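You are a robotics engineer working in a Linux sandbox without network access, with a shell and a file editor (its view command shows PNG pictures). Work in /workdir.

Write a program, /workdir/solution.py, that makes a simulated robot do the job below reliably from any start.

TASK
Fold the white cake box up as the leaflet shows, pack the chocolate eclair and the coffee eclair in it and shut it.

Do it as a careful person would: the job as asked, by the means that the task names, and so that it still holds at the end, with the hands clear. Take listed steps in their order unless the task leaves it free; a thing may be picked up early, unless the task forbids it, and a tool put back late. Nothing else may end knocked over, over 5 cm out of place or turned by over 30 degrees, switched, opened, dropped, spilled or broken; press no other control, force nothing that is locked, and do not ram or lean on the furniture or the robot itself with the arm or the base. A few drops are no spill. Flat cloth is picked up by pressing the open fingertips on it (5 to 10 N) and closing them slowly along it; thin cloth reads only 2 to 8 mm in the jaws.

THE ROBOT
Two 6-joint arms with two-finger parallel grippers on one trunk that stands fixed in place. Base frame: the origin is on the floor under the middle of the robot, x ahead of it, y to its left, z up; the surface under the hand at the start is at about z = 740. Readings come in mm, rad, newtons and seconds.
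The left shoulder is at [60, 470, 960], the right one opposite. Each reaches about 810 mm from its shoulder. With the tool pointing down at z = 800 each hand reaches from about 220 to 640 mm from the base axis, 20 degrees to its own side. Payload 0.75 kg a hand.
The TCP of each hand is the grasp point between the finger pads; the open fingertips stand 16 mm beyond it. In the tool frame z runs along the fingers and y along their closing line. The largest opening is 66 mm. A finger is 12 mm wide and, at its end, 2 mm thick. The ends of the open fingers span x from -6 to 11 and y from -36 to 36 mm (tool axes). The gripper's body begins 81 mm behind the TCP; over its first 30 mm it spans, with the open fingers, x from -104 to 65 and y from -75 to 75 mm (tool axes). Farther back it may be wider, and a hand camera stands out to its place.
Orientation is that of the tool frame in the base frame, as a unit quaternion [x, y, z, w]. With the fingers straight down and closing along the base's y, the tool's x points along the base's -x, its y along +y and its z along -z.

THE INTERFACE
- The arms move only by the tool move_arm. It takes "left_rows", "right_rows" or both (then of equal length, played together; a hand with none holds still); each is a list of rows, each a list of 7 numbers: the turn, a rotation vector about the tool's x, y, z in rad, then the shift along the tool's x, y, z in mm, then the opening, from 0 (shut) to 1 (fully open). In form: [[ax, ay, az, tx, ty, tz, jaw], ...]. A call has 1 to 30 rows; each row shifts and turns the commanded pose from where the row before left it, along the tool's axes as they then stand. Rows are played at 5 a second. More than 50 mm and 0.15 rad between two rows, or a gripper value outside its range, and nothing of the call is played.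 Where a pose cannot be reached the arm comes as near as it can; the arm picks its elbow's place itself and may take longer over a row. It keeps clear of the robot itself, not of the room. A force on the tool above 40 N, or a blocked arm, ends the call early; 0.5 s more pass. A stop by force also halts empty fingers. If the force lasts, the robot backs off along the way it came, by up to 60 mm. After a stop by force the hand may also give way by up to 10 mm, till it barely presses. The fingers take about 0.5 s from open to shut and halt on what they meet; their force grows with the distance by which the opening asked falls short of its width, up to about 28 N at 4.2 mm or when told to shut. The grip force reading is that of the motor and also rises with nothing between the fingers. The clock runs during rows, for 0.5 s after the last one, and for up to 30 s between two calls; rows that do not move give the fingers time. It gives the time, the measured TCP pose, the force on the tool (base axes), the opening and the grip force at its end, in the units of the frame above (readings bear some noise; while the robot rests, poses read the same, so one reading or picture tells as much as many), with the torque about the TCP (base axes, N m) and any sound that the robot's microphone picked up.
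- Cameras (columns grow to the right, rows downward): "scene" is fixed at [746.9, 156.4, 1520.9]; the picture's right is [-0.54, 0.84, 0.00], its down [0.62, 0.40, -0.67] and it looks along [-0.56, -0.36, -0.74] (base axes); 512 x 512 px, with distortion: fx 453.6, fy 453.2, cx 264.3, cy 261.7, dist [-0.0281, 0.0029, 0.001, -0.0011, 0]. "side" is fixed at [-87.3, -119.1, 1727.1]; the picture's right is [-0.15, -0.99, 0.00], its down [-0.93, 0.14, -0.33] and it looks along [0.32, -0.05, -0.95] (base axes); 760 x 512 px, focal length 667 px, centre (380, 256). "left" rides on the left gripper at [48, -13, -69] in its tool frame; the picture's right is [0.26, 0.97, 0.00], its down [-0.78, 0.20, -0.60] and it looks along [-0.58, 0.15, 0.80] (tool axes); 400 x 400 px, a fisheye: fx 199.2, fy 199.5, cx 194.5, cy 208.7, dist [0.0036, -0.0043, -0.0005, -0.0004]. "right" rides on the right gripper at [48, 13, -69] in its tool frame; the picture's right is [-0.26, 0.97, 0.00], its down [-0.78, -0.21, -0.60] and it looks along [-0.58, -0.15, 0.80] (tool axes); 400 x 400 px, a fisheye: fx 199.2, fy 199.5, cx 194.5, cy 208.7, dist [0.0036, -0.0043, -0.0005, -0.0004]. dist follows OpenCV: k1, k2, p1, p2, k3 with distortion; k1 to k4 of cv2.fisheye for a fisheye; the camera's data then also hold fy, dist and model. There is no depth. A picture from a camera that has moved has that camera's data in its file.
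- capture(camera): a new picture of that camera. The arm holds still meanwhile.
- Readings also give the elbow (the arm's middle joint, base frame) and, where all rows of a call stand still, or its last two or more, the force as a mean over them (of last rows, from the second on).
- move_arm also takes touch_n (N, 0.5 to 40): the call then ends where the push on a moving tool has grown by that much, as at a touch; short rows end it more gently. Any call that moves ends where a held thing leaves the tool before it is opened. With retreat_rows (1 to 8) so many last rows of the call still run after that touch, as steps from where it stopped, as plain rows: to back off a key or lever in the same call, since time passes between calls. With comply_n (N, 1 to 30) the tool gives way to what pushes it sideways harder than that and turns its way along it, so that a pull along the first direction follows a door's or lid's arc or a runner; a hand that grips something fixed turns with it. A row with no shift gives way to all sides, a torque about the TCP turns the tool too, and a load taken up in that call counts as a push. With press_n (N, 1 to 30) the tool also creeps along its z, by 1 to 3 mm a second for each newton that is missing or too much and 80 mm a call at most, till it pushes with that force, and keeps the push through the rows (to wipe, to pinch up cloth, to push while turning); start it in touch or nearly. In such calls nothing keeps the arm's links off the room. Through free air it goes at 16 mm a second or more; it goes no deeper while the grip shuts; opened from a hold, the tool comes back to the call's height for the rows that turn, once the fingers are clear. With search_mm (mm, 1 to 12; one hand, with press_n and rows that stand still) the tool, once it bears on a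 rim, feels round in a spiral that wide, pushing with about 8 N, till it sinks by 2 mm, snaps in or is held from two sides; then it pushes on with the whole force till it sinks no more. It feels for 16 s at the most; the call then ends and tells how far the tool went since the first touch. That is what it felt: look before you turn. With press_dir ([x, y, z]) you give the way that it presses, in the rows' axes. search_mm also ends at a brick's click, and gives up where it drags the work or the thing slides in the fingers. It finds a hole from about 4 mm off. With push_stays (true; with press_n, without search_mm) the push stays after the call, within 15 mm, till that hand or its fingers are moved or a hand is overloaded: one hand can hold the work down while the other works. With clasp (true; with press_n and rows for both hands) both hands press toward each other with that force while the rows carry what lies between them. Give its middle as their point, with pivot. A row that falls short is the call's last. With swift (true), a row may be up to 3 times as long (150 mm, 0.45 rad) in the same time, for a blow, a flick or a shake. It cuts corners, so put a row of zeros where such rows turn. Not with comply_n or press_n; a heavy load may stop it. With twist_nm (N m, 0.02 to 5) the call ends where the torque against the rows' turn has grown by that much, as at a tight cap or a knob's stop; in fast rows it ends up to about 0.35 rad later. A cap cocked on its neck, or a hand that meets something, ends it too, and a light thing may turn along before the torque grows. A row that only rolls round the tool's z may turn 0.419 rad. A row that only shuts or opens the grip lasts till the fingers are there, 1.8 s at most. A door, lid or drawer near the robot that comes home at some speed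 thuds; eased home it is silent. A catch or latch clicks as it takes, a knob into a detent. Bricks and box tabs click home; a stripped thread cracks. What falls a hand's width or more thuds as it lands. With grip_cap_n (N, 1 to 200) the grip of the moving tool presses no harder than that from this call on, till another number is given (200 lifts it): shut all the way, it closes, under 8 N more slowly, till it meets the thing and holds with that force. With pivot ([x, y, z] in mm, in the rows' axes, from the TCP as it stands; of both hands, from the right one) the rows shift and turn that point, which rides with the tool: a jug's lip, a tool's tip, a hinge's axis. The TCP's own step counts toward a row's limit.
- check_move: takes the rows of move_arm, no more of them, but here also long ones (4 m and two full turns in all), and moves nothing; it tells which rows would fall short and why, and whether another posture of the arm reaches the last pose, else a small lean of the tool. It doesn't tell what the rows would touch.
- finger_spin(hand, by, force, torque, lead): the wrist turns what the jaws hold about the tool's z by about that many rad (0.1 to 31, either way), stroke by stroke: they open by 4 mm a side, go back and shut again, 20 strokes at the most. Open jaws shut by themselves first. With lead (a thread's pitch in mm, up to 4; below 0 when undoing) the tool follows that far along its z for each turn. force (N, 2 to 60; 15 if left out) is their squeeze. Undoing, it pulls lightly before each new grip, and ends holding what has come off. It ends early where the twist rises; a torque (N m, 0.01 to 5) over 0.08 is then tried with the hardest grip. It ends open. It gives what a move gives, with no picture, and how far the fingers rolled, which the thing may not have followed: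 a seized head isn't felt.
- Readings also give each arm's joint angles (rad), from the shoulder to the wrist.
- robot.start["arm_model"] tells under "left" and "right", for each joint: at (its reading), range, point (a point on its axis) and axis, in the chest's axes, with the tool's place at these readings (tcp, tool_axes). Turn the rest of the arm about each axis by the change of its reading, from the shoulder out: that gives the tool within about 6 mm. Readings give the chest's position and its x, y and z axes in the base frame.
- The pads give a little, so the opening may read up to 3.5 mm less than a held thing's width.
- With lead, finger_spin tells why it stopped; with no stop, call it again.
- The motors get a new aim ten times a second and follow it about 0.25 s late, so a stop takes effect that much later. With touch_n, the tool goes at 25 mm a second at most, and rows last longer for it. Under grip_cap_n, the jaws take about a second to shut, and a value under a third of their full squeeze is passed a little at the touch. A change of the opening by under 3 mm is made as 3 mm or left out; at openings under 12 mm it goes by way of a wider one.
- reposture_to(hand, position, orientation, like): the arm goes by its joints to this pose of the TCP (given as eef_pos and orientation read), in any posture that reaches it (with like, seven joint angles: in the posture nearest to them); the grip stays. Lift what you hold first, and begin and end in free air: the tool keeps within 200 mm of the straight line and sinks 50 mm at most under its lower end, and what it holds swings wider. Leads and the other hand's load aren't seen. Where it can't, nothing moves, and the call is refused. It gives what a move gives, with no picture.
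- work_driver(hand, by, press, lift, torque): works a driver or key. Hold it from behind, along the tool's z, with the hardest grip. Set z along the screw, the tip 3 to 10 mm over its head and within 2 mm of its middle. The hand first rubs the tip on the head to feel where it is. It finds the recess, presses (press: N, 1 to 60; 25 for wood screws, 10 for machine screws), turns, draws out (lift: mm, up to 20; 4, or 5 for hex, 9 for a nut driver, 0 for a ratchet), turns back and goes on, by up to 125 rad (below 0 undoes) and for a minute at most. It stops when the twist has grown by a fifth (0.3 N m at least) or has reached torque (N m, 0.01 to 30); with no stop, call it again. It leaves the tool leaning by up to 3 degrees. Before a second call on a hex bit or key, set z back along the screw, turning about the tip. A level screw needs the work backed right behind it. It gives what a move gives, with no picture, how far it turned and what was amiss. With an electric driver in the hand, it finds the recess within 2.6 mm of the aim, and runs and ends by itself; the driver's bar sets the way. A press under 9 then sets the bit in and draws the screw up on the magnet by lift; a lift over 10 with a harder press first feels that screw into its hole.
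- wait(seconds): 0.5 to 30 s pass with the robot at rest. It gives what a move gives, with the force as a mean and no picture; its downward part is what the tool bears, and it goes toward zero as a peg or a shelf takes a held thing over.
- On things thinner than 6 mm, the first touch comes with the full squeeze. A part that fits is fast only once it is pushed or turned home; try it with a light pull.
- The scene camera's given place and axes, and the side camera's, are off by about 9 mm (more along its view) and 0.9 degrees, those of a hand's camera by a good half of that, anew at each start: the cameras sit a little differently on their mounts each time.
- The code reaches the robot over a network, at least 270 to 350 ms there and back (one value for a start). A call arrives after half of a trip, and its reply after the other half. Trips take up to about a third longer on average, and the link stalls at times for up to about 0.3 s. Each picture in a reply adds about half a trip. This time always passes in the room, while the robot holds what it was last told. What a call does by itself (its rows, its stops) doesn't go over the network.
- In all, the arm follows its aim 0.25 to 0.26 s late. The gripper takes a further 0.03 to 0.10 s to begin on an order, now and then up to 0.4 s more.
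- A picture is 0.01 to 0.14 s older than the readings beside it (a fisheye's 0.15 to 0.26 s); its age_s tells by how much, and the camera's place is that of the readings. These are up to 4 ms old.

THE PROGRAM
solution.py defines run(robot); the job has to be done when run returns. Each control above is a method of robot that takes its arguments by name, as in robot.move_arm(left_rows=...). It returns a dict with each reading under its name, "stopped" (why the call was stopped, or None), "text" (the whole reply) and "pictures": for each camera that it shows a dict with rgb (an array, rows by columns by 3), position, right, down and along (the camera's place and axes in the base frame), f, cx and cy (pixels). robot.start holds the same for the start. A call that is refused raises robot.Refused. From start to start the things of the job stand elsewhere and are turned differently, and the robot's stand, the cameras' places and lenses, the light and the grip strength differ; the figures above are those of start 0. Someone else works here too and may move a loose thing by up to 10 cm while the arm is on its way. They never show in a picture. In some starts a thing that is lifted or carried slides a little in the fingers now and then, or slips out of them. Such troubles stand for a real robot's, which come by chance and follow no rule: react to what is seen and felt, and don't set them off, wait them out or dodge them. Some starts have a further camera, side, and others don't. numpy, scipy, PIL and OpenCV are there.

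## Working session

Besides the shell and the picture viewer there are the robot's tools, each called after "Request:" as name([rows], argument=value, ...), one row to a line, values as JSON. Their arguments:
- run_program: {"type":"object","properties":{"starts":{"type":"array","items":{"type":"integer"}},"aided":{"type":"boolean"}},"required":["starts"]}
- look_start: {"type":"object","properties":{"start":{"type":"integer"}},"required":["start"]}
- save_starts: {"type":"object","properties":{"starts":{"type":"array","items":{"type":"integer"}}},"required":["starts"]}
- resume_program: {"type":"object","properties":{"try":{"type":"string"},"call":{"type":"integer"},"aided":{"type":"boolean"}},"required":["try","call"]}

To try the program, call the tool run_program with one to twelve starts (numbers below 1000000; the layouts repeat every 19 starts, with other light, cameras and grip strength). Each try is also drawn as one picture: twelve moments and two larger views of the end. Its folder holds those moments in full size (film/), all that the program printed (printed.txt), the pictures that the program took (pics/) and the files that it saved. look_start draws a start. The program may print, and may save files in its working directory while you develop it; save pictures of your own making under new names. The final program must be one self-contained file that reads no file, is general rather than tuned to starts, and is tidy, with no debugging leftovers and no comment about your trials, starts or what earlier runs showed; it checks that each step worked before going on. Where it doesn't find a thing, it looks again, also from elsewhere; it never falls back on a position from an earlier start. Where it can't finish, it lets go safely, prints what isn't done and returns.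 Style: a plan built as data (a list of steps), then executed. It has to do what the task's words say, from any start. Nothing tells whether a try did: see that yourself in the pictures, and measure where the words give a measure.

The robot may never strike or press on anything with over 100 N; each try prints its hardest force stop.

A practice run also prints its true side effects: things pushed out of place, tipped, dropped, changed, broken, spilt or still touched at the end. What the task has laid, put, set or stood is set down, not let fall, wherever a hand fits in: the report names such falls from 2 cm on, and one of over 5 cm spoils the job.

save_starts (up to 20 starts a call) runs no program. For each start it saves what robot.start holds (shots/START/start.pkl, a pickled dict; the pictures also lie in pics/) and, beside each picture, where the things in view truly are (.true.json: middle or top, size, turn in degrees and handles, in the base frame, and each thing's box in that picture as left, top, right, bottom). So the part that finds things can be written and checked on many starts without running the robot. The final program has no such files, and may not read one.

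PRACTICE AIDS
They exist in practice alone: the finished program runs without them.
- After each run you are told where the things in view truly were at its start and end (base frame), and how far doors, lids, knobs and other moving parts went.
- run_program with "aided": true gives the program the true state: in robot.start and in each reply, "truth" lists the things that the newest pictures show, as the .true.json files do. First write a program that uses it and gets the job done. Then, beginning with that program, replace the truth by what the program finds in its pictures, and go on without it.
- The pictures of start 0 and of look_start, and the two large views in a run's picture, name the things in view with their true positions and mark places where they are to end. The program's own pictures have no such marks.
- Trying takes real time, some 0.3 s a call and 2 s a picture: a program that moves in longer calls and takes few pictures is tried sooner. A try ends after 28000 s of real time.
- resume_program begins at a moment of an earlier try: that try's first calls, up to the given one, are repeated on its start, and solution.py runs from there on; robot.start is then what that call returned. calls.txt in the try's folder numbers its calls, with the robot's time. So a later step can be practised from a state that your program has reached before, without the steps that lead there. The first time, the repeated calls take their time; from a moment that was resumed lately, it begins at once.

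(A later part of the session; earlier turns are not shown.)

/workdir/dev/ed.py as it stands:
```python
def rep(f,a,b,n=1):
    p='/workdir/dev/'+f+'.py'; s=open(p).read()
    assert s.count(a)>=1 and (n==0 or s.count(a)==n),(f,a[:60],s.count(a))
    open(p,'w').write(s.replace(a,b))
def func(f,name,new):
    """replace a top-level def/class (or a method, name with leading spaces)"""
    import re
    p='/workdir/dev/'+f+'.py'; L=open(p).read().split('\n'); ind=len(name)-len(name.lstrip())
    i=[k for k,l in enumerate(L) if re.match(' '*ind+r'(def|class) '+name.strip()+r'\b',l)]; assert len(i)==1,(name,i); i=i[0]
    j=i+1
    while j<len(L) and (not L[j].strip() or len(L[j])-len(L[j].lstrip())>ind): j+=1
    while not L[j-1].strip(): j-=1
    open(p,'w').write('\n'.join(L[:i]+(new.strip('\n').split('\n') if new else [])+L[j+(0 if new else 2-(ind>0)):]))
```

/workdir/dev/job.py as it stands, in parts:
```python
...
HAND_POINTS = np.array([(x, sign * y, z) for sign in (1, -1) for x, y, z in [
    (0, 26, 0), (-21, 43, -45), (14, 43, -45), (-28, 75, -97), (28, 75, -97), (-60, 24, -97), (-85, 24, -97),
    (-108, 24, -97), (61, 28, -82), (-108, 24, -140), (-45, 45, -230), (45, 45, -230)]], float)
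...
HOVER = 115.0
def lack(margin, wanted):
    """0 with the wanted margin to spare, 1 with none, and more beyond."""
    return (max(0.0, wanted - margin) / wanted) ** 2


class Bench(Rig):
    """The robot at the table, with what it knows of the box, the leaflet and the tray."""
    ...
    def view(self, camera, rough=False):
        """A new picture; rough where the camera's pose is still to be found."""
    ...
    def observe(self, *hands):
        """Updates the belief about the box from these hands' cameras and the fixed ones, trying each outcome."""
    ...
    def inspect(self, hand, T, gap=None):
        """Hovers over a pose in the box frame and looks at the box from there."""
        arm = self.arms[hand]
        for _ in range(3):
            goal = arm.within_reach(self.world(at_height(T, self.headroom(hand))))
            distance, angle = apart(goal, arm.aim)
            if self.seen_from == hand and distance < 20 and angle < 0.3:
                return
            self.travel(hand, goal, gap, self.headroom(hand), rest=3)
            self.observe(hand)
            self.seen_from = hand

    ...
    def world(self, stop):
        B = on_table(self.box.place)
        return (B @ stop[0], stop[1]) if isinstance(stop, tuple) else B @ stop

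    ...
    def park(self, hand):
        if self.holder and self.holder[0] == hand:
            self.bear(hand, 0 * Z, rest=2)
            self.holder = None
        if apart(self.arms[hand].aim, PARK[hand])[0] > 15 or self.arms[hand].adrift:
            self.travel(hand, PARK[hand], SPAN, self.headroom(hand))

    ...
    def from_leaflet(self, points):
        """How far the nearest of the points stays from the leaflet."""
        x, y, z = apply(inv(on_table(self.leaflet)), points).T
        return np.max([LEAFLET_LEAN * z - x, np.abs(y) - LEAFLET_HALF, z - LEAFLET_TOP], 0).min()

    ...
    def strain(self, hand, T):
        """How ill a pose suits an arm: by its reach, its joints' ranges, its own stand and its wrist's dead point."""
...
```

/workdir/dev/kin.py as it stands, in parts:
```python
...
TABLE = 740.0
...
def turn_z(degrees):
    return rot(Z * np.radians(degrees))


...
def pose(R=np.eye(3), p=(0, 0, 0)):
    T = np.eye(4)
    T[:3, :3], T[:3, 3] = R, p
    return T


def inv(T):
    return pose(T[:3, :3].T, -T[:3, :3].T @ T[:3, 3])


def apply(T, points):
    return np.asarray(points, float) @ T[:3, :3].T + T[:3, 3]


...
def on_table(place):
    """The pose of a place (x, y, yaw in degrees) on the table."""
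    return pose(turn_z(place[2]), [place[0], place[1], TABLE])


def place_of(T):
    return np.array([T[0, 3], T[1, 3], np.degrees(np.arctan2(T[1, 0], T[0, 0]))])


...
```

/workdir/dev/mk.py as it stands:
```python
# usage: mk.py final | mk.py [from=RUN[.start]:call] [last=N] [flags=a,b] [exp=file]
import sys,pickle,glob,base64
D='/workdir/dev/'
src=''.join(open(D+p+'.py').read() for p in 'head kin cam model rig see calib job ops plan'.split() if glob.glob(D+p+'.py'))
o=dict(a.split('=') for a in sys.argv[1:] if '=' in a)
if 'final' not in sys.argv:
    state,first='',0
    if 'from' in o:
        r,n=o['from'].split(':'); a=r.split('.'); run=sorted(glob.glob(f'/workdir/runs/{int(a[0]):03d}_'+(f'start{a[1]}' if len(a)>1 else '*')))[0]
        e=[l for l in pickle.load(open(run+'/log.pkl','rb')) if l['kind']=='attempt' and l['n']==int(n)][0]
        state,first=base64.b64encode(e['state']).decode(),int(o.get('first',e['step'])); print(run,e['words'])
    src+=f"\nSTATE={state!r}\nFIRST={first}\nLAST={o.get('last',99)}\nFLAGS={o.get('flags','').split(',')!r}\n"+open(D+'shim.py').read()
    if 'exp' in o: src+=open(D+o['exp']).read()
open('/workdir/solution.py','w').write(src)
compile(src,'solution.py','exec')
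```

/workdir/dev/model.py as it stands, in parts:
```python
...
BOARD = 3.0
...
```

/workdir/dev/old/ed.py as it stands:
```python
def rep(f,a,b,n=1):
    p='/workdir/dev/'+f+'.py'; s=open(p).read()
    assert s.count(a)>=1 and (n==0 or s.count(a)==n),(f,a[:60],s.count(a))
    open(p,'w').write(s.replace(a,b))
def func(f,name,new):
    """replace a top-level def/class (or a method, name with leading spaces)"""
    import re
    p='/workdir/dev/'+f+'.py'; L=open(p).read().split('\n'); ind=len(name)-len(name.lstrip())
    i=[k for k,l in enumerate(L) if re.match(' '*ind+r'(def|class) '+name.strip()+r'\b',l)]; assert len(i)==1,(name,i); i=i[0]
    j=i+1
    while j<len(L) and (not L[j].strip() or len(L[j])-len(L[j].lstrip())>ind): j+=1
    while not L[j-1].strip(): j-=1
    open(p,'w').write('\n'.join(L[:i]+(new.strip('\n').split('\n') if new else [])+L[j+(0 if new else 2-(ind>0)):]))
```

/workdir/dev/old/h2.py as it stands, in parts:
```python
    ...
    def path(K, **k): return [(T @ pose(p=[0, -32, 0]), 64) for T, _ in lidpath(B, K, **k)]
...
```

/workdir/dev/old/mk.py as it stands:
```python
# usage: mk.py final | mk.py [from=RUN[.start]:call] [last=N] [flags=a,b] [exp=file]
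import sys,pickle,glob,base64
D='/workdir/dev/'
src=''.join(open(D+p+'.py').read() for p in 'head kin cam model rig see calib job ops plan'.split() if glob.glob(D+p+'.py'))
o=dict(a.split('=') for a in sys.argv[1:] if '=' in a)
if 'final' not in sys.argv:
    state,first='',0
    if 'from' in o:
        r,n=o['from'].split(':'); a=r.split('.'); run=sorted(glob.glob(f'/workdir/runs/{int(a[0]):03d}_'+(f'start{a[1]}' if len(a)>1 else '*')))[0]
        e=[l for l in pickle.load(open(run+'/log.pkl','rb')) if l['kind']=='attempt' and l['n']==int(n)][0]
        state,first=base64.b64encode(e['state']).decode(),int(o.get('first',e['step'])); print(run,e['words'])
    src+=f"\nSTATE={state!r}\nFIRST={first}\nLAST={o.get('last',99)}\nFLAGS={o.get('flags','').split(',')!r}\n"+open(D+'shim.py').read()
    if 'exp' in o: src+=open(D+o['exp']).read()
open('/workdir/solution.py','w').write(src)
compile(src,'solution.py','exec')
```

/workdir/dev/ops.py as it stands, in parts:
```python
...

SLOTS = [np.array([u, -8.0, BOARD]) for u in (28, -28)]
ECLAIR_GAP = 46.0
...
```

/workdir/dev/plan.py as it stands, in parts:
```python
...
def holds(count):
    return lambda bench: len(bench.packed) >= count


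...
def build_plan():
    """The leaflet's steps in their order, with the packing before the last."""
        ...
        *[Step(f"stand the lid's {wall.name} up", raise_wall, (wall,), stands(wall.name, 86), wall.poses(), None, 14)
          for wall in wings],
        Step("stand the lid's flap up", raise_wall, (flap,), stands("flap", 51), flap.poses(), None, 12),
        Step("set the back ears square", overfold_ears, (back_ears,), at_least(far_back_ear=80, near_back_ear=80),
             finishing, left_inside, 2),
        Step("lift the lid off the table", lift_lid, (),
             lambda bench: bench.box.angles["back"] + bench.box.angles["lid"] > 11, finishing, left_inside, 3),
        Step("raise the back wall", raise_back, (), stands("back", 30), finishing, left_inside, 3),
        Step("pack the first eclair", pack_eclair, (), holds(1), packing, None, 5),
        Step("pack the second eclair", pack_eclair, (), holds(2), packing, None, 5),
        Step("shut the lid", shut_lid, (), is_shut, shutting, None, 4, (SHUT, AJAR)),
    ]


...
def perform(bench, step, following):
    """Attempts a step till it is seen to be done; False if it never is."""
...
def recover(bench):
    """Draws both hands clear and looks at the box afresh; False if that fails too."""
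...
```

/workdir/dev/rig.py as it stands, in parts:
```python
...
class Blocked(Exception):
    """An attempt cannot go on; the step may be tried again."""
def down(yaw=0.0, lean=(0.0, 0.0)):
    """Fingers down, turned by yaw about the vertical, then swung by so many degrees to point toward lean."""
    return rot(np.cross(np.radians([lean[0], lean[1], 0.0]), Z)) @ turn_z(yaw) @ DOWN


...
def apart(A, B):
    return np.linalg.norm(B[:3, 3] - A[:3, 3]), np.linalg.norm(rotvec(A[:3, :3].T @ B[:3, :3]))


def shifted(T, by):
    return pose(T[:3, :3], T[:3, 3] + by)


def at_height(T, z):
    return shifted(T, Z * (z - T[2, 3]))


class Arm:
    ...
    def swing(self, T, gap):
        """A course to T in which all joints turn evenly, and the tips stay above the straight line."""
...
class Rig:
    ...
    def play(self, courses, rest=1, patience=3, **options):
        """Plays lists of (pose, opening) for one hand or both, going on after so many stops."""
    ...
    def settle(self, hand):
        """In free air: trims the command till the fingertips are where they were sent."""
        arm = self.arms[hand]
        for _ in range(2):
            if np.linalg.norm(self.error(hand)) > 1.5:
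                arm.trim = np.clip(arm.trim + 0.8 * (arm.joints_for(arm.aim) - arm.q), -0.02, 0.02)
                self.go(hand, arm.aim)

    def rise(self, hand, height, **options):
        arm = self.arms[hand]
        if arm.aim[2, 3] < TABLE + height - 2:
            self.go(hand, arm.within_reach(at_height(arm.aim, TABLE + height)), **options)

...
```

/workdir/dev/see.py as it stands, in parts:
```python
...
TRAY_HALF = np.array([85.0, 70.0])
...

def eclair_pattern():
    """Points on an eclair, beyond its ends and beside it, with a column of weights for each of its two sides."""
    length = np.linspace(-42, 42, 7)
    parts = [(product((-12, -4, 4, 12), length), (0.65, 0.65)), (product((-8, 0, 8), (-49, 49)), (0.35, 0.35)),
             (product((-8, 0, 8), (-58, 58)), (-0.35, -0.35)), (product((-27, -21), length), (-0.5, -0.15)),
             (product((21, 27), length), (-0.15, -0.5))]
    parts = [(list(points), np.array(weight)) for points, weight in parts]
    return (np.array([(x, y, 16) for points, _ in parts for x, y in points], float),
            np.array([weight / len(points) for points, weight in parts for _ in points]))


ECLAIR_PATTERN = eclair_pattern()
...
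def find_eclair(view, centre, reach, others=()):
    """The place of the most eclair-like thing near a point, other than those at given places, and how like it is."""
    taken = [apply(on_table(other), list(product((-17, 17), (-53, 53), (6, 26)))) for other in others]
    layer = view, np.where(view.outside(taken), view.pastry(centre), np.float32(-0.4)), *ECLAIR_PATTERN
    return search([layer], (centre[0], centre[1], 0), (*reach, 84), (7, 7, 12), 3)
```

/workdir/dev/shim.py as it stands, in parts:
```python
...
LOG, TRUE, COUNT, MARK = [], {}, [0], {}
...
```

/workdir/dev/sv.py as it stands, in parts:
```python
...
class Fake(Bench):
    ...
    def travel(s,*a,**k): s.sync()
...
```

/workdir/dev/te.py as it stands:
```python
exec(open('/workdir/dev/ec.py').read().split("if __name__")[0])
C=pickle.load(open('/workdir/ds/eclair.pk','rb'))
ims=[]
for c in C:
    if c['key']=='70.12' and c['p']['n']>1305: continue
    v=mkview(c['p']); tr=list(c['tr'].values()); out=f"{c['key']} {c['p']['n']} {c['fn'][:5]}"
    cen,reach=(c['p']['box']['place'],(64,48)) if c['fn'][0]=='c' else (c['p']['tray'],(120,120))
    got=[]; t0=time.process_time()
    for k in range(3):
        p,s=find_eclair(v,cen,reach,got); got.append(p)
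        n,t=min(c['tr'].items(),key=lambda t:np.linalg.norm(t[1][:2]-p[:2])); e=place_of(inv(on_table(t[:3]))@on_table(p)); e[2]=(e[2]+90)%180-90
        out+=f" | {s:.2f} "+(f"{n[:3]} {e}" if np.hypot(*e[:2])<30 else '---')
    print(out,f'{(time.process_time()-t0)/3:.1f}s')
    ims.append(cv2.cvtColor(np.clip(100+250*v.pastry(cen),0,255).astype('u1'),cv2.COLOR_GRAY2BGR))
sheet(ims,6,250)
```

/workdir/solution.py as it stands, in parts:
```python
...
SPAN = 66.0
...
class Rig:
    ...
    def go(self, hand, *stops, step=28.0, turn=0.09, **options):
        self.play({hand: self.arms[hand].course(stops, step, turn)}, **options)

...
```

View /workdir/v/m.png

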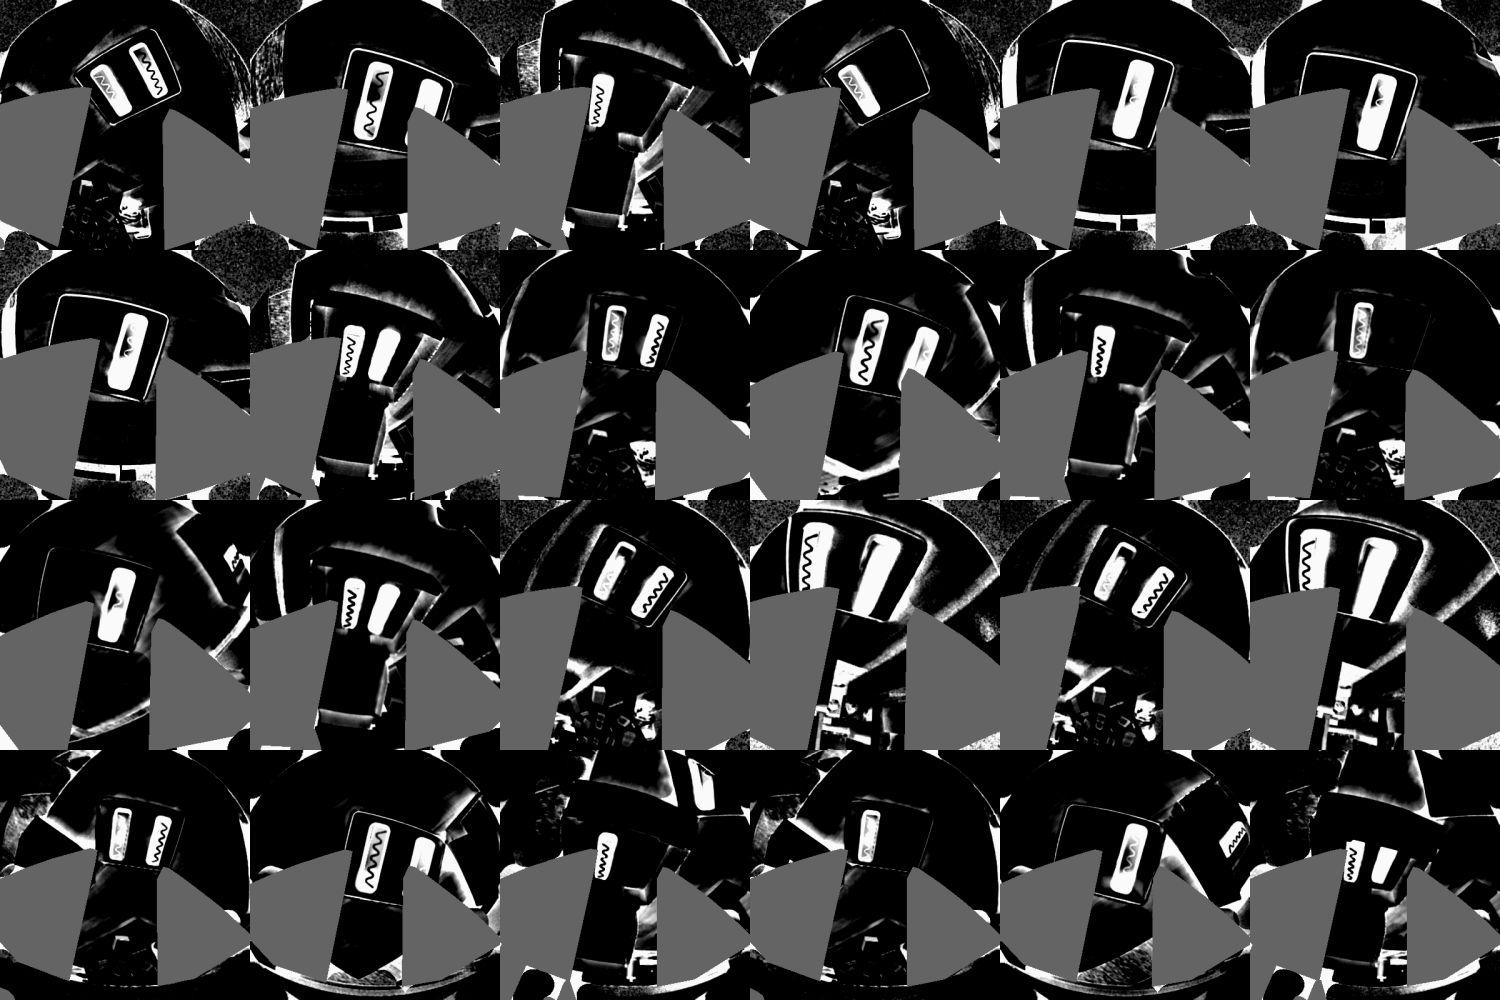

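```bash
cd /workdir/dev && cat > /tmp/e7.py <<'EOF'
import sys; sys.path.insert(0,'/workdir/dev')
from ed import *
func('see','eclair_pattern','''
def eclair_pattern():
    """Points on an eclair and round it, with a column of weights for each of its two sides and two ends."""
    along, across = np.linspace(-42, 42, 7), (-9, 0, 9)
    on = list(product((-15, -11, 0, 11, 15), along)) + list(product(across, (-51, -47, 47, 51)))
    sides = [[(sign * x, y) for x, y in product((18, 21, 26), along)] for sign in (1, -1)]
    ends = [[(x, sign * y) for x, y in product(across, (55, 59, 65))] for sign in (1, -1)]
    parts = zip([on, *sides, *ends], [np.ones(4), *(-0.15 - 0.4 * np.eye(4))])
    rows = np.array([(x, y, 16, *weight / len(points)) for points, weight in parts for x, y in points])
    return rows[:, :3], rows[:, 3:]
''')
s=open('/workdir/dev/ops.py').read()
s=s[:s.index('SLOTS = [np.array')]+'''SLOTS = [np.array([u, -8.0, BOARD]) for u in (31, -31)]
OVER_BOX = pose(down(-90, (0, -12)), [0, 30, 0])


def from_walls(points):
    """How far the nearest of the points (box frame) stays from the box's walls."""
    u, v, z = points.T
    return np.maximum(z - 54, np.abs(np.maximum(np.abs(u) - 82, np.abs(v) - 83)) - 5).min()


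def packed_places(bench):
    return [place_of(bench.world(T)) for T in bench.packed]


def count_packed(bench):
    """Looks into the box and notes the eclairs that lie on its floor, clear of where the wings and the flap go."""
    bench.inspect("left", OVER_BOX, SPAN)
    view, bench.packed = bench.view("left"), []
    for _ in range(2):
        place, likeness = find_eclair(view, bench.box.place, (63, 49), packed_places(bench))
        T = inv(on_table(bench.box.place)) @ on_table(place)
        if likeness > 0.42 and np.all(np.abs(apply(T, list(product((-14, 14), (-50, 50), [0]))) + 4 * Y) < 77):
            bench.packed.append(T)


def find_loose_eclair(bench):
    """Looks for an eclair outside the box: over the tray first, then farther round and toward the box."""
    tray, found = bench.tray[:2], []
    for centre in (tray, (tray + bench.box.place[:2]) / 2, tray + [0, 120], tray + [90, 0], bench.box.place[:2]):
        bench.travel("left", pose(down(-60), [max(centre[0] - 20, 260), centre[1], TABLE + 150]), SPAN, HOVER, rest=3)
        found.append(find_eclair(bench.view("left"), centre, (126, 126), packed_places(bench)))
        if found[-1][1] > 0.6:
            break
    place, likeness = max(found, key=lambda find: find[1])
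    if likeness < 0.35:
        raise Blocked("no loose eclair is in sight")
    return place


def choose_grasp(bench, place):
    """The hand's pose in the eclair's frame, and the eclair's pose in the box, that suit the arm best."""
    B = on_table(bench.box.place)
    slots = [max(SLOTS, key=lambda slot: abs(slot[0] - bench.packed[0][0, 3]))] if bench.packed else SLOTS

    def cost(choice):
        grasp, slot = choice
        poses = (on_table(place) @ grasp, B @ slot @ grasp)
        return 4 * grasp[0, 2] ** 2 + grasp[1, 2] ** 2 + sum(
            bench.strain("left", T) + lack(from_walls(apply(inv(B) @ T, HAND_POINTS)), 8)
            + lack(bench.from_leaflet(apply(T, HAND_POINTS)), 20) for T in poses)

    grasps = [pose(down(yaw, lean), Z * (5 + 0.3 * abs(lean[0])))
              for yaw in (90, -90) for lean in product(range(-18, 19, 6), range(-30, 31, 6))]
    return min(product(grasps, [pose(turn_z(yaw), slot) for slot in slots for yaw in (0, 180)]), key=cost)


def take_eclair(bench, place, grasp):
    """Comes down on an eclair, looking at it on the way, and takes it gently by its sides; returns the hand's pose."""
    bench.travel("left", at_height(on_table(place) @ grasp, TABLE + 90), 56, HOVER, rest=3)
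    for reach, height in ((21, 38), (7, 0)):
        seen, likeness = find_eclair(bench.view("left"), place, (reach, reach), packed_places(bench))
        turn = (seen[2] - place[2] + 90) % 180 - 90
        if likeness < 0.3 or abs(turn) > reach + 5 or np.linalg.norm(seen[:2] - place[:2]) > reach + 5:
            raise Blocked("the eclair is no longer where it was seen")
        place = np.array([*seen[:2], place[2] + turn])
        on_tray = np.all(np.abs(apply(inv(on_table(bench.tray)), [*place[:2], TABLE])[:2]) < TRAY_HALF + 10)
        pick = shifted(on_table(place) @ grasp, Z * (4 if on_tray else 1))
        bench.go("left", shifted(pick, height * Z), step=8, rest=2)
        bench.settle("left")
    bench.go("left", (pick, 0), rest=8, grip_cap_n=4)
    return pick


def check_hold(bench):
    if not 18 < bench.arms["left"].width < 40:
        raise Blocked("the jaws hold no eclair")


def set_down(bench, goal):
    """Carries the held eclair just over the box's walls, lowers it till the hand is at the goal and lets it go."""
    arm = bench.arms["left"]
    check_hold(bench)
    bench.rise("left", 80, step=10, rest=0)
    bench.play({"left": arm.swing(at_height(goal, TABLE + 80), 0)}, rest=3)
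    check_hold(bench)
    bench.go("left", shifted(goal, 24 * Z), step=10)
    bench.settle("left")
    check_hold(bench)
    bench.go("left", shifted(goal, Z), step=4, rest=2)
    bench.go("left", (arm.aim, 46), rest=4)
    bench.rise("left", 80, step=10, rest=0)


def pack_eclair(bench, attempt, count):
    """Moves one eclair into the box; if the way there is blocked, puts it back."""
    bench.park("right")
    count_packed(bench)
    if len(bench.packed) >= count:
        return
    place = find_loose_eclair(bench)
    grasp, slot = choose_grasp(bench, place)
    pick = take_eclair(bench, place, grasp)
    try:
        set_down(bench, bench.world(slot @ grasp))
    except Blocked:
        set_down(bench, pick)
        raise
    count_packed(bench)
'''
open('/workdir/dev/ops.py','w').write(s)
rep('plan','pack_eclair, (), holds(1)','pack_eclair, (1,), holds(1)')
rep('plan','pack_eclair, (), holds(2)','pack_eclair, (2,), holds(2)')
rep('job','''            if self.seen_from == hand and distance < 20 and angle < 0.3:''','''            if self.seen_from == hand and distance < 20 and angle < 0.3:''')
EOF
python /tmp/e7.py; python te.py
```

```text
70.2 869 find_ | 0.82 cho [-1.3  0.1 -0.7] | 0.81 cof [ 0.8  2.1 -0.7] | 0.13 --- 0.2s
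70.2 871 pack_ | 0.81 cho [-1.1 -0.7 -0.7] | 0.42 cof [-0.7 -1.5 -3.3] | 0.17 --- 0.2s
70.2 892 count | 0.54 cho [ 1.  -0.2  1.3] | 0.12 --- | 0.11 --- 0.1s
70.2 895 find_ | 0.83 cof [ 0.8 -1.1 -2. ] | 0.14 --- | 0.11 --- 0.2s
70.2 897 pack_ | 0.95 cof [-0.9 -0.8 -0.7] | 0.18 --- | 0.15 --- 0.2s
70.2 900 pack_ | 0.86 cof [-0.5 -2.3 -0.7] | 0.19 --- | 0.18 --- 0.1s
70.2 903 pack_ | 0.91 cof [-0.9 -0.8 -0.7] | 0.18 --- | 0.16 --- 0.2s
70.2 927 count | 0.72 cof [-0.8 -0.3 -0.7] | 0.60 cho [ 0.8 -2.7  0. ] | 0.15 --- 0.1s
70.7 1018 find_ | 0.77 cho [-7.3  4.  -2. ] | 0.77 cof [-5.   2.3  0.7] | 0.12 --- 0.1s
70.7 1021 pack_ | 0.80 cho [-4.1  1.8 -0.6] | 0.55 cof [-3.  1. -6.] | 0.12 --- 0.1s
70.7 1039 count | 0.59 cho [0.  0.7 1. ] | 0.14 --- | 0.09 --- 0.1s
70.7 1042 find_ | 0.76 cof [-5.6  2.7  0.7] | 0.13 --- | 0.09 --- 0.1s
70.7 1045 pack_ | 0.88 cof [-4.8  1.2  0.7] | 0.14 --- | 0.11 --- 0.2s
70.7 1067 count | 0.63 cof [-3.6  1.2 -2. ] | 0.58 cho [-0.1 -0.   1. ] | 0.17 --- 0.1s
70.12 1287 find_ | 0.81 cho [-4.6 -0.6  1.4] | 0.68 cof [-2.6 -1.8  0. ] | 0.18 --- 0.1s
70.12 1289 pack_ | 0.51 cho [-4.4  0.1 -1.3] | 0.53 cof [-7.5  3.6 -1.3] | 0.39 --- 0.2s
70.12 1299 find_ | 0.78 cho [-5.3 -0.4  1.4] | 0.66 cof [-3.3 -1.6  0. ] | 0.18 --- 0.1s
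70.12 1301 pack_ | 0.53 cof [-3.   2.4  1.4] | 0.37 cho [-13.3  -3.   21.4] | 0.36 --- 0.2s
70.5 1187 find_ | 0.83 cof [ 1.9 -0.7  0.4] | 0.85 cho [ 0.8 -1.8 -0.9] | 0.37 --- 0.1s
70.5 1190 pack_ | 0.86 cho [ 1.1 -4.  -0.9] | 0.46 cof [ 1.1 -3.  -3.6] | 0.41 --- 0.1s
70.5 1211 count | 0.61 cho [-0.2  3.2 -2.2] | 0.14 --- | 0.11 --- 0.0s
70.5 1214 find_ | 0.83 cof [ 1.9 -0.7  0.4] | 0.34 --- | 0.13 --- 0.1s
70.5 1216 pack_ | 0.89 cof [ 0.6 -3.7 -0.9] | 0.29 --- | 0.13 --- 0.1s
70.5 1236 count | 0.59 cho [ 0.2 -1.5 -3.2] | 0.64 cof [-0.1 -2.7  0.4] | 0.11 --- 0.0s
```

```bash
cd /workdir/dev && cat > x_pack.py <<'EOF'

def experiment(robot):
    bench, plan = Bench(robot), build_plan()
    if not perform(bench, plan[0], plan[1]): return
    bench.park("right"); bench.observe("left")
    t = TRUE['coffee eclair']; place = place_of(MARK['dB'] @ on_table([*t['centre'][:2], (t['yaw'] + 90) % 180 - 90]))
    grasp, slot = choose_grasp(bench, place)
    try:
        pick = take_eclair(bench, place, grasp)
        goals = [shifted(pick, [dx, dy, -3]) for dx, dy in product(range(-100, 101, 10), range(-170, 171, 10))]
        def ok(g):
            c = g @ inv(grasp); P = apply(c, list(product((-22, 22), (-58, 0, 58), [0])))
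            return bench.strain("left", g) < 0.3 and np.all((np.abs(apply(inv(on_table(bench.tray)), P)[:, :2]) - TRAY_HALF).max(1) > 8) and P[:, 0].min() > 230 and apply(inv(on_table(bench.box.place)), P)[:, 1].min() > 200 and bench.from_leaflet(apply(g, HAND_POINTS)) > 20
        goal = min(filter(ok, goals), key=lambda g: apart(g, pick)[0], default=pick)
        set_down(bench, goal)
    except Blocked as e:
        print('exp', e); recover(bench)
    for step in plan[16:18]: print(perform(bench, step._replace(poses=[], tries=3), step))
EOF
python mk.py flags=halfside exp=x_pack.py
```

```text
(no output)
```

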